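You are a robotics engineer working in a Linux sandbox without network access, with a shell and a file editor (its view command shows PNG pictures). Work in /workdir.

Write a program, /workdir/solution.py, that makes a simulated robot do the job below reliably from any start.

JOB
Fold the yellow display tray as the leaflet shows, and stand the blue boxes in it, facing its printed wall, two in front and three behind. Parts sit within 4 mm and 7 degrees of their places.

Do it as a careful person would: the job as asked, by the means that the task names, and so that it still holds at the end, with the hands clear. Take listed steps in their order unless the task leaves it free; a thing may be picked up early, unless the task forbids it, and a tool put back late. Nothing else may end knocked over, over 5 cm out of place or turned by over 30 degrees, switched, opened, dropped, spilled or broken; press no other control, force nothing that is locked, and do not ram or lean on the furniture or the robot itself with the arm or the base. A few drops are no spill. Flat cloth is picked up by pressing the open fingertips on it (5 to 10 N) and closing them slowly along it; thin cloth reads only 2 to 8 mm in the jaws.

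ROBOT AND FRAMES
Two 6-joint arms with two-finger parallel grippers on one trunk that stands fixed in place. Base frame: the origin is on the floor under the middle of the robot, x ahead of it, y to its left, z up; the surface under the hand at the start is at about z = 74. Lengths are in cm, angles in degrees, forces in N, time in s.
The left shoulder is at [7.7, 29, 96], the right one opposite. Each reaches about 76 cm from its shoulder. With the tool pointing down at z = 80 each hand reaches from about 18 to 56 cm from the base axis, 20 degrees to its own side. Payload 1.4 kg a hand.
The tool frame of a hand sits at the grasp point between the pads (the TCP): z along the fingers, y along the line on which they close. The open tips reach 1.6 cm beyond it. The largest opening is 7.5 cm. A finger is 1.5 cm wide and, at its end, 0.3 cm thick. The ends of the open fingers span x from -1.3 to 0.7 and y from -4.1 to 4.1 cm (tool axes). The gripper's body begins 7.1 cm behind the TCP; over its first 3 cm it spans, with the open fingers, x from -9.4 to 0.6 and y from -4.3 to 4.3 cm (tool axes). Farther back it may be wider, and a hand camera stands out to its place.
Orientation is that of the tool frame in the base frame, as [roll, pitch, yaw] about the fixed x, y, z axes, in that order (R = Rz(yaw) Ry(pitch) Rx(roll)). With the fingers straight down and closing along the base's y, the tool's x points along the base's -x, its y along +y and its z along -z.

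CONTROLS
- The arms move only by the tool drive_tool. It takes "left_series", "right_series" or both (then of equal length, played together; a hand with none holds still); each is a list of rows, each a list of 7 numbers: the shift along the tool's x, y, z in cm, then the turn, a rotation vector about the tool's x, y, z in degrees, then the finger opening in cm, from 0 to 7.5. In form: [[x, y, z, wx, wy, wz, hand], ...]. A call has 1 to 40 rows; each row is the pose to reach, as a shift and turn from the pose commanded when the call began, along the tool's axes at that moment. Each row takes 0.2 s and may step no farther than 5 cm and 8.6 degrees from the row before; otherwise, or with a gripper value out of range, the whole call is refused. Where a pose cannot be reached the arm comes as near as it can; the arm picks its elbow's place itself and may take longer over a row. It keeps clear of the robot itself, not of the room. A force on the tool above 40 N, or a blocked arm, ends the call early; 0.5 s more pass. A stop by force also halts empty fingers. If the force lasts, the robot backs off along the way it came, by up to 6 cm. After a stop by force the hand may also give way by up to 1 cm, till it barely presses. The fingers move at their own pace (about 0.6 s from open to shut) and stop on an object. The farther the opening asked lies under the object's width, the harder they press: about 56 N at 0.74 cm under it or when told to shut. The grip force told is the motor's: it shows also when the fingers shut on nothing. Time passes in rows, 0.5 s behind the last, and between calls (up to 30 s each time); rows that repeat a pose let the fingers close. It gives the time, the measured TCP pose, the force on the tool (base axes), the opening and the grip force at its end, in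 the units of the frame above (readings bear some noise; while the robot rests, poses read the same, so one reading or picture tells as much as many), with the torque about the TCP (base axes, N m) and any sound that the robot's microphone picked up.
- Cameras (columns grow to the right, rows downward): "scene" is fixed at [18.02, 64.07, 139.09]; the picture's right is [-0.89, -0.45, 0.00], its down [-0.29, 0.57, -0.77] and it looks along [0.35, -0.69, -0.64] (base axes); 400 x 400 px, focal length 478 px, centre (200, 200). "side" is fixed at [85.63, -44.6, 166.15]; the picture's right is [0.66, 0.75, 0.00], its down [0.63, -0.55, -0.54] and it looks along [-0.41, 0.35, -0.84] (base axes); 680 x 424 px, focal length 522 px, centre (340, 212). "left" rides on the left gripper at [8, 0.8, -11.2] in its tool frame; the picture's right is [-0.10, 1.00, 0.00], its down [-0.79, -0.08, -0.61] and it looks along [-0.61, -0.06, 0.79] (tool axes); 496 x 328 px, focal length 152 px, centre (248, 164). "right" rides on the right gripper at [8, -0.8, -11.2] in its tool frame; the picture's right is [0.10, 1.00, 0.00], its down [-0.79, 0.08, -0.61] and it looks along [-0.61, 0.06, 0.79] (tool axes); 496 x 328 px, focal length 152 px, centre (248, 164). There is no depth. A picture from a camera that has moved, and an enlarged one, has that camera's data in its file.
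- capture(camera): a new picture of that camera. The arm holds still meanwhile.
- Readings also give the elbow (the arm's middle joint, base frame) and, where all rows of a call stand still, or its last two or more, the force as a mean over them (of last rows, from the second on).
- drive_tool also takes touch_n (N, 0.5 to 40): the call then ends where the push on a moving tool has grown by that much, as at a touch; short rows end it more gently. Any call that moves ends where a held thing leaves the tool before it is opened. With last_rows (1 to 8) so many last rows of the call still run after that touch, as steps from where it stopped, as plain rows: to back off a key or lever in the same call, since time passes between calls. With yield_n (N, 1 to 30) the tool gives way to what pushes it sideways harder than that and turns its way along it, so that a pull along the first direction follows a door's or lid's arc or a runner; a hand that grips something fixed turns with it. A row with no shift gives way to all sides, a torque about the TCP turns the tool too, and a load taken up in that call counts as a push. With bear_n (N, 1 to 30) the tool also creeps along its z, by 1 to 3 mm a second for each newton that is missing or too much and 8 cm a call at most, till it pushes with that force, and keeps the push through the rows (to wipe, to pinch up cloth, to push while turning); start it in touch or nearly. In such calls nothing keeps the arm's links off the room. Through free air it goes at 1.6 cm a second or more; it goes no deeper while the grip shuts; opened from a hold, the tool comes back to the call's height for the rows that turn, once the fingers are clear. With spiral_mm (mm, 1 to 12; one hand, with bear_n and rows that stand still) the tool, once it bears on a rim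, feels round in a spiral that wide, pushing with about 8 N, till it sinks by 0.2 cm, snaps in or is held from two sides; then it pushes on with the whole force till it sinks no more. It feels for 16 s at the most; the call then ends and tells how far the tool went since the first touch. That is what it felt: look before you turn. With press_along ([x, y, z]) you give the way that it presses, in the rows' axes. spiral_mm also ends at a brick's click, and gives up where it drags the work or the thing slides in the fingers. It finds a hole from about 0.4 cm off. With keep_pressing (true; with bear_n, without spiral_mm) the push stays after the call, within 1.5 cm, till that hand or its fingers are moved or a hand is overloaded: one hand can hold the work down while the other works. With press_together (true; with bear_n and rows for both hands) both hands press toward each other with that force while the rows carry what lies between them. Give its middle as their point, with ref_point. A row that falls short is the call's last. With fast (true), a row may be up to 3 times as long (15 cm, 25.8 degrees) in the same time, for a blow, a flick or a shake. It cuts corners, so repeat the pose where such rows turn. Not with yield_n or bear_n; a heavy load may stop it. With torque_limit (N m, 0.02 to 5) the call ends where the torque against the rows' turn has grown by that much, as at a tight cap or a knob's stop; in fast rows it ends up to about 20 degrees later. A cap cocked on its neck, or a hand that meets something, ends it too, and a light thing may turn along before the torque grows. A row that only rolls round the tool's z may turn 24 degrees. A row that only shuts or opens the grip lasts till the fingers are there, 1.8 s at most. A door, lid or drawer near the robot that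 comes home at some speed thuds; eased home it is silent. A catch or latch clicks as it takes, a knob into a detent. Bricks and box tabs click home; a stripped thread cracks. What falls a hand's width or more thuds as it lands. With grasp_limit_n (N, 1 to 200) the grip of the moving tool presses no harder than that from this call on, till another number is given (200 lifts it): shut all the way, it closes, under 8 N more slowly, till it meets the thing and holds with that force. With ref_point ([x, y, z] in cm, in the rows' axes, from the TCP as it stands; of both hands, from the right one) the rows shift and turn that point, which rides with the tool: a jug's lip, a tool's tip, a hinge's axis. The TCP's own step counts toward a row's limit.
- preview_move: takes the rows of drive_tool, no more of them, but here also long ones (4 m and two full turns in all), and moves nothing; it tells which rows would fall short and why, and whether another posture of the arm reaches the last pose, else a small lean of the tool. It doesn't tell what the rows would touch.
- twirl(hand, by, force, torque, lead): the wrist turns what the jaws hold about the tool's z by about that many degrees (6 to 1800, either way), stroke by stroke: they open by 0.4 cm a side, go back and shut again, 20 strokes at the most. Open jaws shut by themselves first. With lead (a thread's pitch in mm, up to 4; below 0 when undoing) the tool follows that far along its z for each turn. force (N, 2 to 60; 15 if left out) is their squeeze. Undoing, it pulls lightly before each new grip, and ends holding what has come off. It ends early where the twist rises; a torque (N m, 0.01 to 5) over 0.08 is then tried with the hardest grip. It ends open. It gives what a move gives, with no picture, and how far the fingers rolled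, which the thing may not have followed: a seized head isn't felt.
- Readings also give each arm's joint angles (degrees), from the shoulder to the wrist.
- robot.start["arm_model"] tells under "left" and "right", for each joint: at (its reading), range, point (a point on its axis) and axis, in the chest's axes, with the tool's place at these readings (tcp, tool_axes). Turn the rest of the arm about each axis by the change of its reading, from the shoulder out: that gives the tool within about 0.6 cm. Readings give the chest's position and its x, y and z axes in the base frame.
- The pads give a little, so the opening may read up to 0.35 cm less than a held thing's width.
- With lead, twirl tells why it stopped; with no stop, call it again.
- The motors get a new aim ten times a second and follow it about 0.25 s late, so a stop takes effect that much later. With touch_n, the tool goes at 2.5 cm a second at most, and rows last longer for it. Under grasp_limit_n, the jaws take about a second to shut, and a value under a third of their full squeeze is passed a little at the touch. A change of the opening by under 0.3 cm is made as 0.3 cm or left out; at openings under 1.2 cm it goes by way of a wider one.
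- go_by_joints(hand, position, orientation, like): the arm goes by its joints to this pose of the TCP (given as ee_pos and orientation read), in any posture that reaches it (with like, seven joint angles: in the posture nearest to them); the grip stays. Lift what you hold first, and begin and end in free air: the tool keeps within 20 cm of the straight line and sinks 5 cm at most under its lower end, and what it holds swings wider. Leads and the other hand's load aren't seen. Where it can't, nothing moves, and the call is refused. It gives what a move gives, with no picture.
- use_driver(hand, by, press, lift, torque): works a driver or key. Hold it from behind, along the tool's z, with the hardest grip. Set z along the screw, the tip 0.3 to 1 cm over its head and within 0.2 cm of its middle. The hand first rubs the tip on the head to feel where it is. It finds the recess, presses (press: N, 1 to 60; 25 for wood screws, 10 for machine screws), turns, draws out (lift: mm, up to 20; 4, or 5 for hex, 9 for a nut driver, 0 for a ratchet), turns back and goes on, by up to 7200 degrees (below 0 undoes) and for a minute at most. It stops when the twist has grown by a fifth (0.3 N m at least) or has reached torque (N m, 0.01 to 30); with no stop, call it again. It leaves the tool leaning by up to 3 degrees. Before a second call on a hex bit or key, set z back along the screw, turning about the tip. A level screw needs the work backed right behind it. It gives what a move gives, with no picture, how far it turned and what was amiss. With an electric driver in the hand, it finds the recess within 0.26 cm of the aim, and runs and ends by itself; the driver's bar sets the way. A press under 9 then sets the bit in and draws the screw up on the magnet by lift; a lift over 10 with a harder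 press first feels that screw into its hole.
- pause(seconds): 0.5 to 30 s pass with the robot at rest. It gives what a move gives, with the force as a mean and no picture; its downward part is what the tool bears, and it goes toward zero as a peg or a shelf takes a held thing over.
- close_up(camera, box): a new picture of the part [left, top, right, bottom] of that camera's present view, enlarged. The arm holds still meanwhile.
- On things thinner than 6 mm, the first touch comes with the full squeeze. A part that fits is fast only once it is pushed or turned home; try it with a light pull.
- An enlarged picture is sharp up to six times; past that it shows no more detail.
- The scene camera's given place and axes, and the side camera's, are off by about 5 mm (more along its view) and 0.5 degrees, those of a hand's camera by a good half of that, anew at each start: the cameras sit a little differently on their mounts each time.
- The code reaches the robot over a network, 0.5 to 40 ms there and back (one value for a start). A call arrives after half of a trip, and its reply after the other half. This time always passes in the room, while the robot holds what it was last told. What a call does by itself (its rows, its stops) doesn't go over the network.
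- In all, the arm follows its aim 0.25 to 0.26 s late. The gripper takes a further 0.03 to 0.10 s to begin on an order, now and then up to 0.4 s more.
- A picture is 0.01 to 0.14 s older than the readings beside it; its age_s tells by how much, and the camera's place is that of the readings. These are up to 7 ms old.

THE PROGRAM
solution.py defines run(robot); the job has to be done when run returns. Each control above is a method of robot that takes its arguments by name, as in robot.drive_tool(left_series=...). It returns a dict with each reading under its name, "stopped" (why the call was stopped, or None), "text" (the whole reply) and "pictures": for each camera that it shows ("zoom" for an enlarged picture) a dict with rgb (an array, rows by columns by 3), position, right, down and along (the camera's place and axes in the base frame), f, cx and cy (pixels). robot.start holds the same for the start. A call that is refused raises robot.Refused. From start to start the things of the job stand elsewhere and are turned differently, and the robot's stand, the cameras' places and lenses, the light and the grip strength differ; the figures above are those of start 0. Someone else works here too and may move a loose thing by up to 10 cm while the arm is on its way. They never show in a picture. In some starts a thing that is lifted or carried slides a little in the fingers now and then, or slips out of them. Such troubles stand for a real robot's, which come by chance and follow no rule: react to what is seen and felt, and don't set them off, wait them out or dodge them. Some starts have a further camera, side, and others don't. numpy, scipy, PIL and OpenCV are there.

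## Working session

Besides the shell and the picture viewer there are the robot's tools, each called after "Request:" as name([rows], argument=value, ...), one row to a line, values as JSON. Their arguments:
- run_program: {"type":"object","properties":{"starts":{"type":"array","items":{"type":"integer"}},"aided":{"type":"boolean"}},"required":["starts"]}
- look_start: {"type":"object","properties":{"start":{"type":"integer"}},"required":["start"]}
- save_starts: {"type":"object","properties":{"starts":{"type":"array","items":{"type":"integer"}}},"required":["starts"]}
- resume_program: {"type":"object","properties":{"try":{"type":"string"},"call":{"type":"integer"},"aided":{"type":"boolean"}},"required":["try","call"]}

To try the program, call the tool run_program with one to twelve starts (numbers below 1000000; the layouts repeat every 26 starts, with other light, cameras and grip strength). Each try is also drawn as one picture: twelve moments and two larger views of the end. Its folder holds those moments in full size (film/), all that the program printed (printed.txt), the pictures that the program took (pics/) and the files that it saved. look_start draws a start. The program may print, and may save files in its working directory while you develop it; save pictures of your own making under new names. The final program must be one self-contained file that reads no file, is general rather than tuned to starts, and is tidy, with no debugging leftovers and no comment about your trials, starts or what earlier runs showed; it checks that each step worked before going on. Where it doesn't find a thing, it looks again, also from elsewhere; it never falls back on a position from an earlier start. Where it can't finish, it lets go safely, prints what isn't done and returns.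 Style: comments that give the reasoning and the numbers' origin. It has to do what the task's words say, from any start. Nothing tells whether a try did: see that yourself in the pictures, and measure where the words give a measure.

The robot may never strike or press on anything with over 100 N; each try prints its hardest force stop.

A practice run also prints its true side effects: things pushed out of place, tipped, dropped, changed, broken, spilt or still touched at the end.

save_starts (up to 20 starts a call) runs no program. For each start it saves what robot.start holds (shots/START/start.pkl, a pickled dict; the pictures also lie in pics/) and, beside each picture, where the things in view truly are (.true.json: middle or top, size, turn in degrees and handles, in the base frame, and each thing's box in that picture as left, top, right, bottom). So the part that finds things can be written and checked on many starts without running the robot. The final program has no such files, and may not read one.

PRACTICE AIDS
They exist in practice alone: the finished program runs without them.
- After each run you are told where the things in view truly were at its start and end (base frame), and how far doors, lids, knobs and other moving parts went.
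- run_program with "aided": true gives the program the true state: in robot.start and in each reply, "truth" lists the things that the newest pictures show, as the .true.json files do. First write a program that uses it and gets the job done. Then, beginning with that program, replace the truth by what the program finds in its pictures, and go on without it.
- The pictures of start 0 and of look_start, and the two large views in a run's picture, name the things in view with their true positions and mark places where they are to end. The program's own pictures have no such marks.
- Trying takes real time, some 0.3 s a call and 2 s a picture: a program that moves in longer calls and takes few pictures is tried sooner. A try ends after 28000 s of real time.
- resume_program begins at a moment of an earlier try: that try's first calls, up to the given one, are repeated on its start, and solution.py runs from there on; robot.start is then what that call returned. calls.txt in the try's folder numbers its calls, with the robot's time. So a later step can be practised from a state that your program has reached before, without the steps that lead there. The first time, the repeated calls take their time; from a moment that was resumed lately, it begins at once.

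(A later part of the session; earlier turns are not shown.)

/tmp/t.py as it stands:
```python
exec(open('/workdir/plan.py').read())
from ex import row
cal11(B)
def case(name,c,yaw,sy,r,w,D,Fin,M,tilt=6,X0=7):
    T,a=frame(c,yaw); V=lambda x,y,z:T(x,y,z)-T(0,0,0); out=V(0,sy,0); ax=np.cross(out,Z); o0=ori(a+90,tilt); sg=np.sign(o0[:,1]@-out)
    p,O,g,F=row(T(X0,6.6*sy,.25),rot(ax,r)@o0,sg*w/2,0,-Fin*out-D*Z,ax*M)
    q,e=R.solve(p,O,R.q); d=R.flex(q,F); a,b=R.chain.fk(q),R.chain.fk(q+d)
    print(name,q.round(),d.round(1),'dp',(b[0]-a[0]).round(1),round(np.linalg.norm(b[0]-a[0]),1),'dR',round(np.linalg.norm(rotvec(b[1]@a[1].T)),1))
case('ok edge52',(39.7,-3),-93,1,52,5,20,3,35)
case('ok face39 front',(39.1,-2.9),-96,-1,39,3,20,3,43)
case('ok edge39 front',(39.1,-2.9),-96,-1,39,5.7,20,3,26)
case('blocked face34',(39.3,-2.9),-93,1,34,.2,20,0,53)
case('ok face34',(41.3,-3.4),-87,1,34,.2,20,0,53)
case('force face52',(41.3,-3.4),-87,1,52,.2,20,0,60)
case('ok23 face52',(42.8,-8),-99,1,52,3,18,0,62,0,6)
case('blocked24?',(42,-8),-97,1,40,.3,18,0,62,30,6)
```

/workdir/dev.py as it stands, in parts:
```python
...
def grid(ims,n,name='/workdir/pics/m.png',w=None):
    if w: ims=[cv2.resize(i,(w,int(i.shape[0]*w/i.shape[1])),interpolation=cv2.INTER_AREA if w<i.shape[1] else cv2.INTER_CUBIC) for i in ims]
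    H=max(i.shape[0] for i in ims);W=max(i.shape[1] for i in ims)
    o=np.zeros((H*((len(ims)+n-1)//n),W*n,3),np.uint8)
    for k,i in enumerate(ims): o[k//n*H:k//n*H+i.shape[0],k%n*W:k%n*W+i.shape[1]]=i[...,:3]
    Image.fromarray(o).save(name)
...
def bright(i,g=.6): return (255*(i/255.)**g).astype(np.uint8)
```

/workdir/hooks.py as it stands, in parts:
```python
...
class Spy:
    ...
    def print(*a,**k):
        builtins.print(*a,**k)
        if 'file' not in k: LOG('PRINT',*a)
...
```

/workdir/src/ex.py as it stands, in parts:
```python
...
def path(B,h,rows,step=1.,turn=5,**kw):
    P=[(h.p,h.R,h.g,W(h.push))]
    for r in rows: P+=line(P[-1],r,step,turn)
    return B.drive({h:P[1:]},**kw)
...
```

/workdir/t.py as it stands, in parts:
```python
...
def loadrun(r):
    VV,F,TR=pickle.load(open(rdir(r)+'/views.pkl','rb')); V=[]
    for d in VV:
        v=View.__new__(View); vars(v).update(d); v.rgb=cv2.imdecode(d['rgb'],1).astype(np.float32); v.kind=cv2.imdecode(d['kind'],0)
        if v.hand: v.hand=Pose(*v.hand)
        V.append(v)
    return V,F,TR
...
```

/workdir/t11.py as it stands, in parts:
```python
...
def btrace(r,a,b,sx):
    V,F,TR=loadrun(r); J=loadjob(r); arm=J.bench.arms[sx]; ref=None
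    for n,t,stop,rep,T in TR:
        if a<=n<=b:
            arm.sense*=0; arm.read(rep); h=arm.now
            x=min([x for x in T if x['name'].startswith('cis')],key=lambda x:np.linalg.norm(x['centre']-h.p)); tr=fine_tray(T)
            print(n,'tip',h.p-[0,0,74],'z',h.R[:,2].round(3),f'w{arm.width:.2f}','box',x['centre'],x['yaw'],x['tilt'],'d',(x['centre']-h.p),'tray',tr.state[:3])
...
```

```bash
cd /workdir; cat prog/p1.py
```

```text
"""Fold the yellow display tray as the leaflet shows and stand the five blue boxes in it.

The arms first calibrate themselves on the flat blank, whose outline is known. They set the
boxes aside, slide the blank to where both wrists can roll over it, and follow the leaflet:
long walls, ears, end walls, inner walls till the tabs click, three boxes behind, two in front.
Each step begins with a fresh look, is checked by sight, touch or sound, and is done again
where it fell short.

Units are cm, degrees and N. In the tray's own frame X runs along its length to the robot's
right, Y away from the robot and Z up from the table; sx and sy (+1 or -1) name its sides.
"""
import contextlib
import itertools
import re
from collections import namedtuple

import cv2
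import numpy as np
from scipy.optimize import least_squares
from scipy.spatial.distance import cdist
from scipy.spatial.transform import Rotation

X, Y, Z = np.eye(3)
SIDES = (1, -1)
TABLE_Z = 74.0
STAND = (15.7, 86.0)  # x and z of the front edge of the beam that bears the arms (preview_move)

# The blank, measured in rectified pictures.
CARD = 0.25                      # thickness
WALL_Y, WALL = 6.9, 5.37         # a long wall's crease, and its height
EAR_X = 11.0                     # an ear's crease
END_X = (11.3, 16.65, 17.35)     # the creases of an end: outer wall, its top, inner wall
END_TIP = 22.5                   # the inner wall's free edge

BOX = np.array([5.4, 3.6, 8.2])
# The leaflet's view from above, in its order: the row at the back, then the one in front.
PLACES = [(6.65, 3.05), (0, 3.05), (-6.65, 3.05), (3.33, -3.05), (-3.33, -3.05)]


class Trouble(Exception):
    """A step did not go as planned."""


# ---------------------------------------------------------------- geometry

def rot(axis, angle):
    x, y, z = np.asarray(axis, float) / np.linalg.norm(axis)
    k, t = np.array([[0, -z, y], [z, 0, -x], [-y, x, 0]]), np.radians(angle)
    return np.eye(3) + np.sin(t) * k + (1 - np.cos(t)) * k @ k


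def from_rotvec(vector):
    return Rotation.from_rotvec(vector, degrees=True).as_matrix()


def rotvec(R):
    return Rotation.from_matrix(R).as_rotvec(degrees=True)


def sin(angle):
    return np.sin(np.radians(angle))


def cos(angle):
    return np.cos(np.radians(angle))


def wrap(angle, period=360.0):
    return (angle + period / 2) % period - period / 2


def turn_between(axis, a, b):
    """The turn about a unit axis that takes a toward b."""
    return np.degrees(np.arctan2(np.linalg.det([axis, a, b]), a @ b - (a @ axis) * (b @ axis)))


def facing(heading, tilt=0.0, roll=0.0):
    """Tool axes with the fingers down and the jaws across the heading. The camera looks along
    the heading; tilt swings the tips that way, and roll swings them to its left."""
    return rot(Z, heading) @ rot(X, roll) @ rot(Y, -tilt) @ np.diag([-1.0, 1.0, -1.0])


# ---------------------------------------------------------------- the arms

TIP = np.array([0.1, 0.0, 1.6])  # the point between the fingers' ends, from the TCP


class Pose(namedtuple("Pose", "p R gap load", defaults=(0.0, np.zeros(6)))):
    """Where the fingertips are to be, the opening, and the force and moment (N cm) that they
    are to exert there."""

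    def raised(self, by):
        return self._replace(p=self.p + by * Z)

    def toward(self, other, t):
        return Pose(self.p + t * (other.p - self.p),
                    from_rotvec(t * rotvec(other.R @ self.R.T)) @ self.R,
                    other.gap, self.load + t * (other.load - self.load))


class Chain:
    """An arm's kinematics up to the fingertips, from robot.start["arm_model"]."""

    JOINTS = [0, 1, 3, 4, 5, 6]  # the model's third joint is fixed

    def __init__(self, model, chest):
        self.q0 = np.array(model["at"])[self.JOINTS]
        self.limits = np.array(model["range"])[self.JOINTS]
        self.points = np.array(model["point"])[self.JOINTS] + chest
        self.axes = np.array(model["axis"])[self.JOINTS]
        self.axes /= np.linalg.norm(self.axes, axis=1)[:, None]
        self.R = Rotation.from_matrix(np.array(model["tool_axes"]).T).as_matrix()
        self.tip = np.array(model["tcp"]) + chest + self.R @ TIP

    def forward(self, q):
        """The tips' place, the tool's axes, and a point on and the direction of each joint."""
        R, t, points, axes = np.eye(3), np.zeros(3), [], []
        turns = from_rotvec(self.axes * (q - self.q0)[:, None])
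        for point, axis, turn in zip(self.points, self.axes, turns):
            points.append(R @ point + t)
            axes.append(R @ axis)
            t = t + R @ (point - turn @ point)
            R = R @ turn
        return R @ self.tip + t, R @ self.R, np.array(points), np.array(axes)

    def estimate(self, p, R):
        """Joint angles in closed form: joints two to four are parallel, the last two cross."""
        a, c, n = self.axes, self.points, self.axes[1]
        D = R @ self.R.T
        wrist0 = c[5] + a[5] * (a[5] @ (c[4] - c[5]))
        wrist = p + D @ (wrist0 - self.tip) - c[0]
        d0 = turn_between(a[0], wrist0 - c[0], wrist)
        D, wrist = rot(a[0], -d0) @ D, c[0] + rot(a[0], -d0) @ wrist
        now = turn_between(a[4], n, a[5])
        d4 = np.sign(now) * np.degrees(np.arccos(np.clip(n @ D @ a[5], -1, 1))) - now
        pitch = turn_between(n, rot(a[4], d4) @ a[5], D @ a[5])
        d5 = turn_between(a[5], a[4], rot(a[4], -d4) @ rot(n, -pitch) @ D @ a[4])
        upper, fore = c[2] - c[1], c[3] - c[2]
        span = wrist - rot(n, pitch) @ (wrist0 - c[3]) - c[1]
        bent = (span @ span - upper @ upper - fore @ fore) / (
            2 * np.linalg.norm(upper) * np.linalg.norm(fore))
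        now = turn_between(n, upper, fore)
        d2 = np.sign(now) * np.degrees(np.arccos(np.clip(bent, -1, 1))) - now
        d1 = turn_between(n, upper + rot(n, d2) @ fore, span)
        d3 = pitch - d1 - d2
        return wrap(self.q0 + [d0, d1, d2 * np.sign(n @ a[2]), d3 * np.sign(n @ a[3]), d4, d5])

    def inverse(self, p, R):
        """Joint angles, and the degrees left to the nearest stop (below 0: out of reach)."""
        q = self.estimate(p, R)
        for _ in range(6):
            p1, R1, points, axes = self.forward(q)
            miss = np.r_[p - p1, 20 * np.radians(rotvec(R @ R1.T))]  # 20 cm: the hand's length
            if not 0.01 < np.linalg.norm(miss) < 2:
                break
            J = np.vstack([np.cross(axes, p1 - points).T, 20 * axes.T])
            q = q + np.degrees(np.linalg.solve(J.T @ J + np.eye(6), J.T @ miss))
        room = min((q - self.limits[:, 0]).min(), (self.limits[:, 1] - q).min())
        return q, room if np.linalg.norm(miss) < 0.1 else -1.0


def hand_balls(pose):
    """Balls (x, y, z, radius) that cover the fingers, the gripper and its camera."""
    finger = [(0.1, 1.1, 0.5), (-0.2, 0, 0.7), (-0.5, -1.5, 1), (-0.6, -3.3, 1.2),
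              (-2.2, -3.6, 1), (-0.9, -5.5, 1.5), (-3.5, -5.7, 1.5), (-6, -6.6, 1.2)]
    balls = [(x, s * (pose.gap + r) / 2, z, r) for s in SIDES for x, z, r in finger]
    balls += [(x, y, -8.6, 1.9) for x in (-7.9, -5.5, -3.2, -0.9) for y in (-2.9, 0, 2.9)]
    balls += [(-4.3, 0, z, 3.2) for z in (-12, -14.5, -17)] + [(-8.3, 0, -11.3, 2.2)]
    balls += [(x, 0, -12.3, 1) for x in (0, 2, 4, 6)] + [(8.3, 0, -11.7, 2)]
    balls = np.array(balls)
    return np.c_[(balls[:, :3] - TIP) @ pose.R.T + pose.p, balls[:, 3]]


def clearance(a, b):
    """The least distance between two sets of balls."""
    apart = np.linalg.norm(a[:, None, :3] - b[None, :, :3], axis=2)
    return (apart - a[:, None, 3] - b[None, :, 3]).min()


def off_stand(pose):
    balls = hand_balls(pose)
    return (np.linalg.norm(np.maximum(balls[:, ::2] - STAND, 0), axis=1) - balls[:, 3]).min()


class Arm:
    """One arm: what it reads, how that differs from the truth, and what it was last told."""

    # Measured on the arms, joint by joint: how far friction leaves the reading behind the
    # command, and play the link behind the reading (degrees); the sag under the hand's weight
    # that the reading misses (degrees a cm of lever); and the stiffness (N cm a radian).
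    FRICTION = np.array([0.2, 0.7, 0.6, 0.5, 0.35, 0.35])
    PLAY = np.array([0.165, 0.03, 0, 0.035, 0.083, 0])
    SAG = np.array([0, 0.022, 0, 0.056, 0.085, 0])
    STIFFNESS = np.array([8000.0, 8000, 8000, 1000, 1000, 1000])
    MIDDLE = np.array([45.0, 0.0, TABLE_Z])  # the stand's lean is reckoned about this point

    def __init__(self, name, start):
        self.name = name
        self.sx = 1 if name == "right" else -1
        self.chain = Chain(start["arm_model"][name], np.array(start["chest position"]))
        # Joint offsets (6), the stand's shift and lean (3 + 3), the camera's on its mount (3 + 3).
        self.errors = np.zeros(18)
        self.sense = np.zeros(6)  # the way that each joint last moved
        self.trim = np.zeros(6)   # what Body.settle added to the command; it fades with motion
        self.read(start)
        self.restart(self.reading._replace(gap=float(np.clip(self.width, 0, 7.5))))

    def read(self, reply):
        R = Rotation.from_euler("xyz", reply[self.name + "_orientation"], degrees=True).as_matrix()
        self.width = reply[self.name + "_grip_width"]
        self.reading = Pose(np.array(reply[self.name + "_ee_pos"]) + R @ TIP, R, self.width)
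        q = np.array(reply[self.name + "_joint angles"])[Chain.JOINTS]
        self.rounding = self.reading.p - self.chain.forward(q)[0]
        self.q = q - self.PLAY * self.sense

    def restart(self, sent):
        """Go on from where the arm is, after a call that ended at this commanded pose."""
        self.sent, self.aim, self.aim_q = sent, self.now._replace(gap=sent.gap), self.q
        self.trim *= 0

    def sag(self, q):
        p, R, points, axes = self.chain.forward(q)
        weight_at = p + R @ [-3.5, 0, -15]
        return self.SAG * (np.cross(Z, weight_at - points) * axes).sum(1)

    def pose_at(self, q, rounding=0.0):
        """Where the fingertips truly are at these joint readings."""
        q = q + self.errors[:6]
        p, R = self.chain.forward(q + self.sag(q))[:2]
        lean = from_rotvec(self.errors[9:12])
        return Pose(self.MIDDLE + lean @ (p - self.MIDDLE) + self.errors[6:9] + rounding, lean @ R)

    @property
    def now(self):
        return self.pose_at(self.q, self.rounding)._replace(gap=self.width)

    def solve(self, pose):
        """The joint readings for a true pose, and their room as Chain.inverse gives it."""
        back = from_rotvec(self.errors[9:12]).T
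        p = self.MIDDLE + back @ (pose.p - self.errors[6:9] - self.MIDDLE)
        q, room = self.chain.inverse(p, back @ pose.R)
        q = q - self.sag(q) - self.errors[:6]
        limits = self.chain.limits
        return q, min(room, (q - limits[:, 0]).min(), (limits[:, 1] - q).min())

    def reaches(self, *poses, room=4.0):
        return all(self.solve(pose)[1] >= room and off_stand(pose) > 2.0 for pose in poses)

    def command(self, q, pose):
        """What to tell the soft joints so that they get to q and exert the pose's load."""
        self.sense = np.clip(self.sense + (q - self.aim_q) / 0.1, -1, 1)
        self.trim *= np.exp(-np.abs(q - self.aim_q).max() / 10)
        self.aim, self.aim_q = pose, q
        p, _, points, axes = self.chain.forward(q + self.errors[:6])
        torques = np.cross(axes, p - points) @ pose.load[:3] + axes @ pose.load[3:]
        lead = (self.FRICTION + self.PLAY) * self.sense + np.degrees(torques / self.STIFFNESS)
        return Pose(*self.chain.forward(q + lead + self.trim)[:2], pose.gap)

    def balls(self, q, gap):
        """Balls that cover the hand, the wrist, the forearm and the upper arm."""
        _, _, c, axes = self.chain.forward(q + self.errors[:6])
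        c = c + self.errors[6:9]
        links = [[*(c[4] + 1.5 * np.sign(axes[4] @ (c[4] - c[3])) * axes[4]), 3.7],
                 [*(c[3] + c[4]) / 2, 3.5]]
        links += [[*(c[3] + t * (c[2] - c[3])), 4.2] for t in np.linspace(0, 1, 8)]
        links += [[*(c[1] + t * (c[2] - c[1])), 4.8] for t in np.linspace(0, 1, 7)]
        return np.vstack([hand_balls(self.pose_at(q)._replace(gap=gap)), links])


class Body:
    """Both arms, moved in true coordinates."""

    def __init__(self, robot):
        self.robot = robot
        self.arms = {1: Arm("right", robot.start), -1: Arm("left", robot.start)}
        self.heard = ""

    def take(self, reply):
        for arm in self.arms.values():
            if arm.name + "_ee_pos" in reply:
                arm.read(reply)
        self.heard += str(reply.get("heard") or "")
        return reply

    def move(self, paths, step=1.0, turn=5.0, grip=None):
        """Lead each arm of paths through its poses, by at most step cm, turn degrees and
        2 N a row. Nothing moves unless all of it is in reach and the arms stay apart."""
        arms = list(paths)
        rows = [[arm.aim for arm in arms]]
        for goals in zip(*paths.values()):
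            pairs = list(zip(rows[-1], goals))
            count = max(max(np.linalg.norm(b.p - a.p) / step,
                            np.linalg.norm(rotvec(b.R @ a.R.T)) / turn,
                            np.linalg.norm((b.load - a.load) / [2, 2, 2, 30, 30, 30]))
                        for a, b in pairs)
            count = max(1, int(np.ceil(count - 1e-6)))
            rows += [[a.toward(b, k / count) for a, b in pairs] for k in range(1, count + 1)]
        balls = {arm: arm.balls(arm.aim_q, arm.aim.gap) for arm in self.arms.values()}
        plan, least = [], min(0.3, clearance(*balls.values()) - 0.3)
        for row in rows[1:]:
            solved = [arm.solve(pose) for arm, pose in zip(arms, row)]
            if min(room for _, room in solved) < 0:
                raise Trouble("a pose is out of reach")
            plan.append([(arm, q, pose) for arm, (q, _), pose in zip(arms, solved, row)])
            balls.update({arm: arm.balls(q, pose.gap) for arm, q, pose in plan[-1]})
            if clearance(*balls.values()) < least:
                raise Trouble("the arms would meet")
        self.send(arms, [[arm.command(q, pose) for arm, q, pose in row] for row in plan], grip)

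    def send(self, arms, rows, grip):
        """Play commanded poses, cut to drive_tool's limits of 5 cm, 8.6 degrees and 40 rows."""
        while rows:
            fine = [[arm.sent for arm in arms]]
            for row in rows:
                pairs = list(zip(fine[-1], row))
                count = 1 + int(max(max(np.linalg.norm(b.p - a.p) / 4.6,
                                        np.linalg.norm(rotvec(b.R @ a.R.T)) / 8.4)
                                    for a, b in pairs))
                fine += [[a.toward(b, k / count) for a, b in pairs] for k in range(1, count + 1)]
            rows = fine[1:]
            # A call's turn stays below half a circle, where a rotation vector would flip.
            batch = list(itertools.takewhile(
                lambda row: all(np.linalg.norm(rotvec(arm.sent.R.T @ pose.R)) < 150
                                for arm, pose in zip(arms, row)), rows[:40]))
            call = {} if grip is None else {"grasp_limit_n": grip}
            for arm, poses in zip(arms, zip(*batch)):
                p0, R0 = arm.sent[:2]
                call[arm.name + "_series"] = [
                    [float(v) for v in (*(R0.T @ (p - R @ TIP - p0) + TIP), *rotvec(R0.T @ R), gap)]
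                    for p, R, gap, _ in poses]
                arm.sent = poses[-1]
            reply = self.take(self.robot.drive_tool(**call))
            why, short = reply.get("stopped"), re.search(r"out of reach.*?row (\d+)", reply["text"])
            if not (why or short):
                rows = rows[len(batch):]
                continue
            if not why:  # back off a little, or the robot would refuse the next move too
                *done, last = batch[:int(short[1])]
                for arm, pose in zip(arms, last):
                    arm.sent = pose
                self.send(arms, done[:-5:-1], None)
                for arm in arms:
                    arm.restart(arm.sent)
                raise Trouble("the robot fell short of a pose")
            # A stop makes both hands' measured poses their commanded ones.
            idle = [arm for arm in self.arms.values() if arm not in arms]
            held = [arm.sent for arm in idle]
            arms = arms + idle
            for arm in arms:
                arm.sent = arm.reading._replace(gap=arm.sent.gap)
            if "left the tool" not in why:
                for arm in arms:
                    arm.restart(arm.sent)
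                raise Trouble(why)
            # Card that slides in the jaws ends a call too. Go on from that row, and give the
            # other hand its push back.
            rows = [row + held for row in rows[int(re.search(r"row (\d+)", why)[1]) - 1:]]

    def settle(self, arm, within, lever=np.zeros(3)):
        """Friction leaves the hand some millimetres off its aim: trim the command till the tips, or
        a point at this lever from them, are within so many cm. A joint that has to turn back gets
        only part of the lead that its friction needs, so that it creeps up and does not hunt."""
        for _ in range(7):
            now = arm.now
            miss = arm.aim.p - now.p + (arm.aim.R - now.R) @ lever
            if not within < np.abs(miss).max() < 1.2:
                return
            change = arm.solve(now._replace(p=now.p + miss))[0] - arm.solve(now)[0]
            back = change * arm.sense < -0.05 - arm.PLAY
            arm.sense[back] *= -1
            arm.trim += 0.9 * change - 0.9 * arm.FRICTION * arm.sense * back
            self.move({arm: [arm.aim]})

    def travel(self, goals, step=4.0):
        """Take empty hands through the air by the joints, so that no wrist winds past its stop,
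        and never below the straight way's height. The last rows let the arm come to rest."""
        ends = {arm: arm.solve(goal) for arm, goal in goals.items()}
        if min(room for _, room in ends.values()) < 0:
            raise Trouble("a pose is out of reach")
        count = 1 + int(max(max(np.abs(q - arm.aim_q).max() / 7,
                                np.linalg.norm(goals[arm].p - arm.aim.p) / (0.85 * step))
                            for arm, (q, _) in ends.items()))
        paths = {arm: [] for arm in goals}
        for arm, goal in goals.items():
            for t in np.arange(1, count) / count:
                pose = arm.pose_at(arm.aim_q + t * (ends[arm][0] - arm.aim_q))._replace(gap=goal.gap)
                level = pose.raised(max(0, arm.aim.toward(goal, t).p[2] - pose.p[2]))
                paths[arm].append(level if arm.reaches(level, room=0) else pose)
            paths[arm] += [goal] * 3
        self.move(paths, step, 8.0, grip=40)

    def look(self, arm):
        picture = self.take(self.robot.capture(camera=arm.name))["pictures"][arm.name]
        return View(picture, self, arm)
```

```bash
cd /workdir; cat t.py; cat lg.py; cat t11.py; ls runs | tail -8
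```

```text
import pickle,time,sys
from dev import grid,truth,bright
for f in sorted(__import__('glob').glob('/workdir/prog/p[0-9].py')): exec(compile(open(f).read(),f,'exec'))
np.set_printoptions(precision=2,suppress=True,linewidth=190)
class Fake: pass
def load(s,run=62):
    st,L=pickle.load(open(f'/workdir/runs/{run:03d}_start{s}/log.pkl','rb')); r=Fake(); r.start=st; B=Body(r); V=[]
    for cam,rep,arms in L:
        for a in B.arms.values():
            q=arms[a.name][0]; a.sense=np.clip(a.sense+(q-a.q)*2,-1,1); a.reading=Pose(*arms[a.name][1]); a.width=a.reading.gap; a.rounding=a.reading.p-a.chain.forward(q)[0]; a.q=q-a.PLAY*a.sense
        V.append(View(rep['pictures'][cam],B,{'left':B.arms[-1],'right':B.arms[1]}.get(cam)))
    return B,V
PAL=np.array([[0,0,0],[200,200,200],[40,140,60],[240,200,0],[0,60,255]],np.uint8)
def draw(v,parts,im=None,S=1,col=(255,0,0)):
    if im is None: im=cv2.resize(bright(v.rgb,.8),None,fx=S,fy=S,interpolation=cv2.INTER_CUBIC)
    for p in parts:
        if v.depth(p).min()>1: cv2.polylines(im,[cv2.convexHull(np.round(((v.pixels(p)+.5)*S-.5)*16).astype(np.int32))],True,col,1,cv2.LINE_AA,4)
    return im
def loadcal(s):
    B,V=load(s); E,st=pickle.load(open(f'runs/062_start{s}/cal.pkl','rb'))
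    for a,e in zip(B.arms.values(),E): a.errors=e
    H=[v for v in V if v.arm]
    for v in H: v.place_camera()
    return B,H,Tray(st)
import glob
def rdir(r): return glob.glob(f'/workdir/runs/{r}*')[0]
def loadrun(r):
    VV,F,TR=pickle.load(open(rdir(r)+'/views.pkl','rb')); V=[]
    for d in VV:
        v=View.__new__(View); vars(v).update(d); v.rgb=cv2.imdecode(d['rgb'],1).astype(np.float32); v.kind=cv2.imdecode(d['kind'],0)
        if v.hand: v.hand=Pose(*v.hand)
        V.append(v)
    return V,F,TR
_h=open('/workdir/hooks.py').read(); exec(_h[_h.index('def true_tray'):_h.index('def hook')])
def loadjob(r,n=-1):
    S=pickle.load(open(rdir(r)+'/states.pkl','rb'))[n]; f=Fake(); f.start=S['start']; f.Refused=KeyError
    J=Job(f); restore(J,S); return J
def trace(r,a,b,sides=(1,-1),box=False,cut='('):
    """fingertips in the true tray's frame (gauge taken from the first follow)"""
    V,F,TR=loadrun(r); J=loadjob(r); est=Tray((F[0]['state'] if F else J.bench.tray.state)[:3]); tru=Tray(true_tray(TR[0][4])[:3])
    for n,t,stop,rep,T in TR:
        if a<=n<=b:
            st=true_tray(T); s=f'{n} {t:.0f} '+('' if box else fmt(st)[fmt(st).index(cut):])
            for sx in sides:
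                arm=J.bench.arms[sx]; arm.sense*=0; arm.read(rep); p=tru.point(est.local(arm.now.p)); l=Tray(st[:3]).local(p)
                s+=f' | {l.round(2 if box else 1)} w{arm.width:.2f} F{np.round(rep[arm.name+"_wrist_force"]).astype(int)}'
                if box: x=min(true_boxes(T),key=lambda x:np.linalg.norm(x[0]-l)); s+=f' z-axis {(arm.now.R[:,2]@Tray(st[:3]).R)} box {x[0]} {x[1]} {x[2]}'
            print(s,(stop or '')[:40])
def show(r,ids,n=3,true=False):
    V,F,TR=loadrun(r); ims=[]
    for i in ids:
        f=[f for f in F if i in f['views']]
        ims.append(draw(V[i],Tray(f[-1]['after']).parts() if f else []))
    grid(ims,n)
def crop(v,parts,im,S,W=500,H=400):
    c=(v.pixels(np.vstack(parts)).clip(0,[495,327])); c=((c.min(0)+c.max(0))/2*S).astype(int); x=np.clip(c[0]-W//2,0,im.shape[1]-W); y=np.clip(c[1]-H//2,0,im.shape[0]-H); return im[y:y+H,x:x+W]
def showtrue(r,ids,S=2,kind=True):
    from t7 import full_truth
    V,F,TR=loadrun(r); FT=full_truth(V,TR); g=np.r_[(F[0]['state']-FT[0])[:3],np.zeros(12)]; A=[];B=[]
    for i in ids:
        P=Tray(FT[i]+g).parts(); v=V[i]
        A.append(crop(v,P,draw(v,[] if kind else P,S=S),S)); B.append(crop(v,P,draw(v,P,cv2.resize(PAL[v.kind],None,fx=S,fy=S,interpolation=0),S),S))
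    grid(A+B*kind,len(ids) if kind else 3)
fine_boxes=true_boxes
def edges(v,parts,box,S=3,colour=YELLOW,reach=4):
    l,t_,r,b=box; im=cv2.resize(bright(v.rgb,.8),None,fx=S,fy=S,interpolation=cv2.INTER_CUBIC)
    a,b_,tt,px,n=v.outline(parts,colour); m=v.edge_offsets(px,n,colour,np.full(len(px),reach))
    for p,nn,mm in zip(px,n,m):
        cv2.circle(im,tuple(np.round((p+.5)*S-.5).astype(int)),1,(255,0,0),-1)
        if not np.isnan(mm): cv2.circle(im,tuple(np.round((p+nn*mm+.5)*S-.5).astype(int)),1,(0,255,255),-1)
    return im[t_*S:b*S,l*S:r*S]
def true_box(v,tray,near=None):
    """true boxes in the program's gauge (tray = estimate of the tray in this view)"""
    B=[Box(tray.point(p),rot(Z,tray.yaw+yaw)) for p,yaw,tilt in true_boxes(v.truth)]
    return B if near is None else min(B,key=lambda b:np.linalg.norm(b.middle-near))
def tray_at(F,n): return Tray([f for f in F if f['n']<=n][-1]['after'])
def kinds(v,box,S):
    l,t_,r,b=box; return cv2.resize(PAL[v.kind[t_:b,l:r]],None,fx=S,fy=S,interpolation=0)
"""compact log: lg.py RUN f (fold part) | b (box part)"""
import sys,glob,re
for d in sorted(glob.glob(f'runs/{sys.argv[1]}*')):
    L=open(d+'/out.txt').read().split('\n'); last=max([i for i,l in enumerate(L) if 'press_home' in l or 'close_end' in l] or [len(L)])
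    print('==',d[5:])
    if sys.argv[2]=='f':
        out=[]; cur=None
        for l in L[:last+3]:
            w=l.split()
            if len(w)<3: continue
            if w[2] in('slide_home','bend_flap','raise_wall','turn_ear','close_end','press_home','carry'):
                cur=w[2:]; out.append({'slide_home':'S','bend_flap':'F','raise_wall':'W','turn_ear':'E','close_end':'C','press_home':'P','carry':'b'}[w[2]]+(f'@{w[0]}' if len(sys.argv)>3 else ''))
            elif w[3:4]==['see'] and cur:
                g=lambda k,i:w[w.index(k)+1+i]
                if cur[0]=='raise_wall': out[-1]+=':'+g('W',cur[1]=='1')
                elif cur[0]=='bend_flap': out[-1]+=':'+g('R' if cur[1]=='1' else 'L',2)
                elif cur[0]=='turn_ear': out[-1]+=':'+g('E',2*(cur[1]!='1')+(cur[2]=='1'))
                elif cur[0]=='close_end': out[-1]+=':'+g('R' if cur[1]=='1' else 'L',0)
            elif w[2]=='true': out[-1]+='?'
            elif w[2] in('STOP','TEXT') or 'FAIL' in l or w[2]=='PRINT' and 'stopped' not in l: out.append(f'[{w[0]} '+' '.join(w[2:])[:70]+']')
        print(*out,'| at',L[last].split()[:2] if last<len(L) else '')
    else:
        for l in L[last+3:]:
            l=re.sub(r' W 89 89 E.*L 89 89 89','',l); l=re.sub(r'\s+',' ',l).replace('[ ','[').replace('measure True ','m ').replace('standing the boxes in the tray: ','')
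            w=l.split()
            if len(w)>2 and 'LET GO' not in l: print(w[0],*w[2:])
from t import *
def btrace(r,a,b,sx):
    V,F,TR=loadrun(r); J=loadjob(r); arm=J.bench.arms[sx]; ref=None
    for n,t,stop,rep,T in TR:
        if a<=n<=b:
            arm.sense*=0; arm.read(rep); h=arm.now
            x=min([x for x in T if x['name'].startswith('cis')],key=lambda x:np.linalg.norm(x['centre']-h.p)); tr=fine_tray(T)
            print(n,'tip',h.p-[0,0,74],'z',h.R[:,2].round(3),f'w{arm.width:.2f}','box',x['centre'],x['yaw'],x['tilt'],'d',(x['centre']-h.p),'tray',tr.state[:3])
if __name__=='__main__':
    btrace('074_start0',519,532,1); print(); btrace('074_start0',627,648,-1)
071_start0
072_start0
073_start0
074_start0
075_start10
075_start12
075_start3
075_start6
```

```bash
cd /workdir; python3 lg.py 075_start3 b | cut -c1-150; python3 lg.py 075_start12 b | cut -c1-150 | head -70
```

```text
== 075_start3
398 v74 m [6.4 2.85] -1.2 r4.8 true [6.55 2.93] -0.7
398 carry [39.1 -7.4 4.3 y-95 r4.8]
400 v75 m [6.53 2.96] -1.1 r5.8 true [6.55 2.93] -0.6
406 v76 held right w3.6 t0 [0.22 -0. 0.12] [-0. -9.36 -0. ] err [-0.48 0.14 -0.05] true tilt 1
422 v77 m [7.43 2.93] -0.9 r6.5 true [7.55 3. ] 0.3
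422 carry [39.2 -8.5 4.3 y-95 r6.5]
424 v78 m [7.58 2.98] -0.2 r7.2 true [7.55 3. ] 0.4
430 v79 held right w3.6 t0 [0.27 0. 0.17] [-0. -7.91 -0. ] err [-0.35 -0.07 -0.13] true tilt 0
445 v80 m [7.61 2.97] -0.5 r8.2 true [7.67 2.99] -0.2
445 carry [39.0 -8.7 4.3 y-95 r8.2]
447 v81 m [7.79 3.03] -0.8 r9.2 true [7.67 2.99] -0.2
453 v82 held right w3.6 t0 [0.58 -0. 0.14] [-0. -8.79 -0. ] err [-0.39 -0.05 -0.07] true tilt 1
467 v83 m [7.66 3.15] -0.6 r10.2 true [7.73 3.18] -0.4
467 carry [39.0 -9.1 4.3 y-96 r10.2]
469 v84 m [7.75 3.18] -0.4 r11.2 true [7.73 3.18] -0.5
475 v85 held right w3.6 t0 [0.03 0. 0.15] [-0. -8.34 -0. ] err [0.06 -0.13 -0.1 ] true tilt 0
492 v86 m [6.97 3.32] -0.7 r12.0 true [7.05 3.37] 0.3
492 carry [39.0 -8.7 4.3 y-96 r12.0]
494 v87 m [7.11 3.37] -0.6 r13.0 true [7.05 3.38] 0.2
500 v88 held right w3.6 t0 [0.05 0. 0.15] [-0. -7.7 0. ] err [-0.15 0.09 -0.2 ] true tilt 0
515 v89 m [7.51 2.79] 1.2 r14.0 true [7.61 2.89] 2.2
515 carry [38.5 -9.2 4.3 y-94 r14.0]
517 v90 m [7.75 2.85] 1.8 r14.7 true [7.6 2.89] 2.2
523 v91 held right w3.6 t0 [0.13 0. 0.11] [-0. -8.62 -0. ] err [-0.07 -0.01 -0.04] true tilt 0
537 v92 m [7.23 3.03] -0.6 r15.7 true [7.32 3.08] 0.5
537 carry [38.7 -9.1 4.3 y-96 r15.7]
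539 v93 m [7.36 3.06] -0.4 r16.5 true [7.32 3.08] 0.5
545 v94 held right w3.6 t0 [0.3 -0. 0.14] [-0. -9.36 -0. ] err [-0.46 -0.17 -0.07] true tilt 0
561 v95 m [7.63 3.29] 0.2 r17.5 true [7.68 3.35] 1.0
561 carry [38.6 -9.5 4.3 y-96 r17.5]
563 v96 m [7.82 3.37] 0.6 r18.3 true [7.68 3.34] 1.0
569 v97 held right w3.6 t0 [0.17 -0. 0.15] [-0. -9.21 0. ] err [-0.05 -0.24 -0.12] true tilt 0
584 v98 m [7.46 3.17] 0.3 r19.3 true [7.56 3.28] -0.1
584 carry [38.2 -9.5 4.3 y-97 r19.3]
586 v99 m [7.56 3.2 ] -0.3 r20.3 true [7.56 3.28] -0.1
592 v100 held right w3.6 t0 [0.51 0. 0.22] [-0. -8.7 0. ] err [-0.67 -0.16 -0.17] true tilt 0
601 v101 m [7.57 3.02] 0.3 r21.3 true [7.71 3.16] -0.4
601 carry [37.8 -9.6 4.3 y-98 r21.3]
603 v102 m [7.72 3.12] -0.0 r21.7 true [7.71 3.16] -0.4
609 v103 held right w3.6 t0 [0.44 -0. 0.15] [-0. -8.23 0. ] err [-0.5 -0.04 -0.04] true tilt 1
618 v104 m [7.54 3.05] 0.3 r22.7 true [7.61 3.08] 1.0
618 carry [37.7 -9.7 4.3 y-98 r22.7]
620 v105 m [7.68 3.1 ] 0.8 r23.4 true [7.61 3.09] 1.0
626 v106 held right w3.6 t0 [0.45 0. 0.24] [-0. -9.23 0. ] err [-0.54 -0.04 -0.14] true tilt 0
636 v107 m [7.6 3. ] 0.5 r24.4 true [7.73 3.08] 0.4
636 carry [37.4 -10.0 4.3 y-98 r24.4]
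638 v108 m [7.74 3.07] -0.5 r25.4 true [7.74 3.07] 0.4
644 v109 held right w3.6 t0 [0.15 -0. 0.21] [-0. -8.53 -0. ] err [-0.16 -0.08 -0.21] true tilt 0
652 v110 m [7.21 3.03] 0.4 r26.4 true [7.33 3.11] 1.0
652 carry [37.3 -9.8 4.3 y-99 r26.4]
654 v111 m [7.33 3.13] 0.9 r27.1 true [7.33 3.12] 1.0
660 v112 held right w3.6 t0 [0.43 -0. 0.18] [-0. -8.36 0. ] err [-0.66 -0.03 -0.17] true tilt 1
674 v113 m [7.65 2.92] 0.0 r28.1 true [7.76 3. ] 0.2
674 carry [37.0 -10.4 4.3 y-100 r28.1]
676 v114 m [7.78 3.02] 0.1 r28.9 true [7.75 3. ] 0.2
682 v115 held right w3.6 t0 [0.59 0. 0.14] [-0. -8.78 0. ] err [-0.48 -0.03 -0.09] true tilt 0
691 v116 m [7.52 3.05] -0.0 r29.9 true [7.6 3.08] 0.7
691 carry [36.9 -10.5 4.3 y-100 r29.9]
693 v117 m [7.66 3.12] -0.3 r30.8 true [7.6 3.07] 0.7
699 v118 held right w3.6 t0 [0.55 -0. 0.26] [-0. -8.54 0. ] err [-0.56 0.04 -0.19] true tilt 0
709 v119 m [7.61 2.85] -0.5 r31.5 true [7.73 2.92] 0.1
709 carry [36.7 -10.8 4.3 y-101 r31.5]
711 v120 m [7.77 2.92] -0.5 r32.1 true [7.72 2.93] 0.2
717 v121 held right w3.6 t0 [0.33 0. 0.21] [-0. -7.81 0. ] err [-0.3 -0.16 -0.17] true tilt 1
728 v122 m [7.28 3.14] 0.8 r33.1 true [7.43 3.18] 0.7
728 File "solution.py", line 1904, in g r=f(*a,**k) File "solution.py", line 1816, in fill_next if not porter.carry(box, goals): File "solution.py", l
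728 END cpu 40
== 075_start12
347 carry [62.7 -16.4 4.1 y-89 r1.2]
358 v68 held right w5.4 t31 [-0. -0.34 1.33] [-6.57 0. 0. ] err [0.68 0.37 -1.18] true tilt 1
369 carry [50.5 -17.5 4.1 y-176 r2.9]
392 v73 m [6.45 2.8 ] -0.7 r4.9 true [6.62 2.83] 0.6
392 carry [38.1 -7.7 4.3 y-97 r4.9]
394 v74 m [6.43 2.91] -0.1 r5.9 true [6.61 2.84] 0.5
400 v75 held right w3.6 t0 [0.36 0. 0.03] [-0. -6.6 -0. ] err [-0.73 0.08 -0.06] true tilt 1
418 v76 m [7.37 3.08] -0.8 r6.5 true [7.48 3.16] 0.8
418 carry [38.2 -8.8 4.3 y-97 r6.5]
420 v77 m [7.39 3.2 ] -0.2 r6.8 true [7.47 3.17] 0.8
426 v78 held right w3.6 t0 [0.39 -0. 0.26] [-0. -8.28 0. ] err [-0.61 0.08 -0.19] true tilt 1
436 settle 0.08 7 [0.07 0.07 0.13] -> [-0.16 -0.1 -0.01]
440 v79 m [7.6 2.91] 0.6 r7.5 true [7.63 2.98] 1.0
440 carry [37.9 -9.1 4.3 y-96 r7.5]
442 v80 m [7.6 3.01] 1.1 r7.8 true [7.63 2.98] 1.1
448 v81 held right w3.6 t0 [0.55 0. 0.29] [-0. -7.93 -0. ] err [-0.64 0.06 -0.19] true tilt 0
463 v82 m [7.57 3.04] 0.3 r8.8 true [7.59 3.1 ] 0.4
463 carry [37.9 -9.4 4.3 y-97 r8.8]
465 v83 m [7.53 3.17] 0.5 r9.1 true [7.58 3.1 ] 0.4
471 v84 held right w3.6 t0 [0.14 0. 0.3 ] [-0. -8.19 -0. ] err [-0.36 0.07 -0.31] true tilt 0
492 v85 m [6.91 2.98] -0.5 r10.1 true [6.98 3.05] -0.5
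492 carry [52.8 -33.8 4.1 y176 r4.4]
510 v88 FAIL (35.8 -1.6 -97.3) | d [0. 1.1 2.7]
510 true (35.8 -2.7 -100.0) W 89 89 E - 90 - 90 R 90 89 90 L 90 89 91
519 v88 m [6.85 2.91] -1.6 r11.1 true [6.98 3.06] -0.4
519 v88 m [-0.12 2.68] 0.5 r5.9 true [-0.07 2.78] 0.6
519 carry [38.5 -1.8 4.3 y-97 r5.9]
521 v93 m [-0.09 2.91] -0.2 r6.9 true [-0.07 2.78] 0.5
542 v95 m [6.87 2.97] -1.2 r12.1 true [6.98 3.05] -0.5
542 v95 m [0.06 2.98] -0.9 r7.9 true [0.09 3.01] -0.5
542 carry [33.7 38.4 4.1 y47 r2.8]
553 PRINT the tray is not where it was; looking again
597 v115 FAIL (35.4 -3.3 -95.8) | d [0.1 1.2 1.2]
597 true (35.3 -4.5 -97.0) W 89 89 E 90 - 90 90 R 90 89 - L 90 89 91
607 boxes [36.4 -44.3 4.1 y155 r4.5] [54.0 35.8 4.1 y27 r4.0] [35.2 39.8 2.7 y-1 LYING] [38.6 -3.9 4.1 y-93 r3.3] [38.0 -10.6 4.1 y-98 r2.9]
609 v120 m [0.03 3.11] -0.3 r4.3 true [0.01 2.98] -0.6
609 v120 m [6.98 3.13] -1.7 r3.9 true [6.96 3.08] -0.6
609 carry [37.9 -10.7 4.1 y-97 r3.9]
612 v121 m [6.63 3.16] -0.9 r4.5 true [6.95 3.08] -0.5
628 v123 FAIL (35.4 -3.4 -95.1) | d [0.1 1.1 1.9]
628 true (35.3 -4.5 -97.0) W 89 89 E - 90 - 90 R 90 89 90 L 90 89 91
637 v123 m [-0.01 3.09] -1.1 r5.3 true [0.02 2.99] -0.6
637 v123 m [6.9 2.83] -1.0 r5.5 true [7.09 2.9 ] 0.4
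637 carry [37.6 -10.6 4.3 y-96 r5.5]
640 v128 m [6.81 2.99] -0.3 r6.5 true [7.08 2.9 ] 0.5
646 v129 held right w3.6 t0 [-0.17 0. -0.33] [-0. -5.87 -0. ] err [-0.12 0.1 0.25] true tilt 0
659 settle 0.08 7 [-0.03 -0.08 0.57] -> [0.08 -0.31 0.24]
663 v130 m [0.03 3.08] -1.6 r6.2 true [0.02 2.98] -1.6
663 v130 m [7.41 2.93] 3.2 r7.5 true [7.49 2.95] 4.4
663 carry [37.6 -11.0 4.3 y-92 r7.5]
665 v131 m [7.4 3.06] 4.0 r8.3 true [7.49 2.95] 4.5
671 v132 held right w3.6 t0 [-0.11 0. -0.26] [-0. -5.85 0. ] err [-0.09 0.13 0.22] true tilt 0
685 settle 0.08 7 [0.01 0.05 0.29] -> [-0.04 -0.27 0.15]
689 v133 FAIL (35.4 -3.4 -95.2) | d [0.1 1.2 1.8]
689 true (35.3 -4.6 -97.0) W 90 90 E - 90 - 90 R 90 89 90 L 90 89 91
698 v133 m [0.03 3.03] -2.5 r7.2 true [0.07 3. ] -1.7
698 v133 m [6.97 2.85] -0.4 r9.0 true [7.04 2.89] 0.3
698 carry [37.7 -10.6 4.3 y-95 r9.0]
701 v138 m [6.97 3. ] 0.6 r9.6 true [7.03 2.9 ] 0.4
708 v139 held right w3.6 t0 [0.13 -0. -0.01] [-0. -7.37 -0. ] err [-0.42 0.11 0.05] true tilt 0
723 v140 m [0.05 3.03] -2.4 r8.2 true [0.06 3.01] -1.6
723 v140 m [7.5 2.89] 0.3 r10.6 true [7.62 2.98] 0.4
723 carry [37.6 -11.2 4.3 y-95 r10.6]
725 v141 measure False [7.5 2.89] 0.3 r10.6 true [7.62 2.98] 0.4
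725 PRINT a box is not where it was; looking again
765 v159 FAIL (35.4 -3.4 -95.5) | d [0.1 1.2 1.5]
765 true (35.3 -4.6 -97.0) W 90 90 E 90 - 90 90 R 90 89 - L 90 89 91
775 boxes [36.4 -44.3 4.1 y155 r4.5] [54.0 35.8 4.1 y27 r4.0] [35.2 39.8 2.7 y-1 LYING] [38.5 -3.9 4.1 y-96 r2.8] [38.0 -11.4 4.1 y-93 r2.9]
777 v164 FAIL (35.5 -3.4 -95.1) | d [0.2 1.2 1.9]
```

```bash
cd /workdir; export OMP_NUM_THREADS=1 OPENBLAS_NUM_THREADS=1; cat > /tmp/a.py <<'E'
import sys; sys.path.insert(0,'/workdir')
from t11 import *
btrace('075_start12',544,558,-1)
V,F,TR=loadrun('075_start12')
print([(v.id,v.n) for v in V[95:100]])
grid([bright(V[i].rgb,.8) for i in (72,75,73,74,96,97)],3)
E
python3 /tmp/a.py; sed -n 545,556p runs/075_start12/calls.txt | cut -c1-200
```

```text
545 tip [33.71 38.78  9.14] z [ 0.    0.03 -1.  ] w5.79 box [35.1, 37.4, 78.1] 41.0 0 d [ 1.39 -1.38 -5.04] tray [ 35.85  -2.7  -99.57]
546 tip [33.51 38.23  9.03] z [-0.    0.03 -1.  ] w5.79 box [35.1, 37.4, 78.1] 41.0 0 d [ 1.59 -0.83 -4.93] tray [ 35.85  -2.7  -99.57]
547 tip [33.95 38.3   9.28] z [ 0.    0.03 -1.  ] w5.79 box [35.1, 37.4, 78.1] 41.0 0 d [ 1.15 -0.9  -5.18] tray [ 35.85  -2.7  -99.57]
548 tip [33.97 38.47  5.37] z [ 0.01  0.03 -1.  ] w5.79 box [35.1, 37.4, 78.1] 41.0 0 d [ 1.13 -1.07 -1.27] tray [ 35.85  -2.7  -99.57]
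549 tip [33.82 38.34  5.14] z [-0.    0.03 -1.  ] w3.60 box [35.1, 37.4, 78.1] 41.0 0 d [ 1.28 -0.94 -1.04] tray [ 35.85  -2.7  -99.57]
550 tip [33.98 38.43  6.83] z [-0.    0.02 -1.  ] w3.60 box [35.3, 37.5, 79.7] 41.0 0 d [ 1.32 -0.93 -1.13] tray [ 35.85  -2.7  -99.57]
551 tip [39.19  5.2  12.19] z [-0.    0.04 -1.  ] w3.59 box [39.6, 6.2, 84.1] -100.0 41 d [ 0.41  1.   -2.09] tray [ 35.34  -4.5  -97.43]
553 tip [33.89 38.57  7.11] z [ 0.01  0.02 -1.  ] w3.60 box [33.7, 36.2, 78.9] 40.0 39 d [-0.19 -2.37 -2.21] tray [ 35.34  -4.5  -97.41]
554 tip [34.33 38.88  6.79] z [ 0.03  0.03 -1.  ] w3.60 box [34.0, 36.4, 78.8] 41.0 43 d [-0.33 -2.48 -1.99] tray [ 35.34  -4.5  -97.41]
555 tip [34.25 38.81  6.55] z [ 0.03  0.05 -1.  ] w4.78 box [36.6, 38.7, 76.7] 135.0 90 d [ 2.35 -0.11 -3.85] tray [ 35.34  -4.5  -97.41]
556 tip [34.27 39.    6.49] z [ 0.04  0.06 -1.  ] w4.78 box [36.6, 38.7, 76.7] 135.0 90 d [ 2.33 -0.3  -3.79] tray [ 35.34  -4.5  -97.41]
557 tip [34.31 38.93 11.61] z [ 0.04  0.06 -1.  ] w4.78 box [36.6, 38.7, 76.7] 135.0 90 d [ 2.29 -0.23 -8.91] tray [ 35.34  -4.5  -97.41]
558 tip [30.03 37.87 18.05] z [ 0.01  0.02 -1.  ] w0.00 box [36.6, 38.7, 76.7] 135.0 90 d [  6.57   0.83 -15.35] tray [ 35.34  -4.5  -97.41]
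545 961.7 s drive_tool
546 962.4 s drive_tool
547 963.2 s drive_tool
548 964.5 s drive_tool
549 967.9 s drive_tool
550 968.7 s drive_tool
551 974.4 s drive_tool
552 974.5 s capture
553 980.4 s drive_tool
554 981.3 s drive_tool
555 982.9 s drive_tool
556 983.6 s drive_toolTraceback (most recent call last):
  File "/tmp/a.py", line 5, in <module>
    print([(v.id,v.n) for v in V[95:100]])
            ^^^^
AttributeError: 'View' object has no attribute 'id'
```

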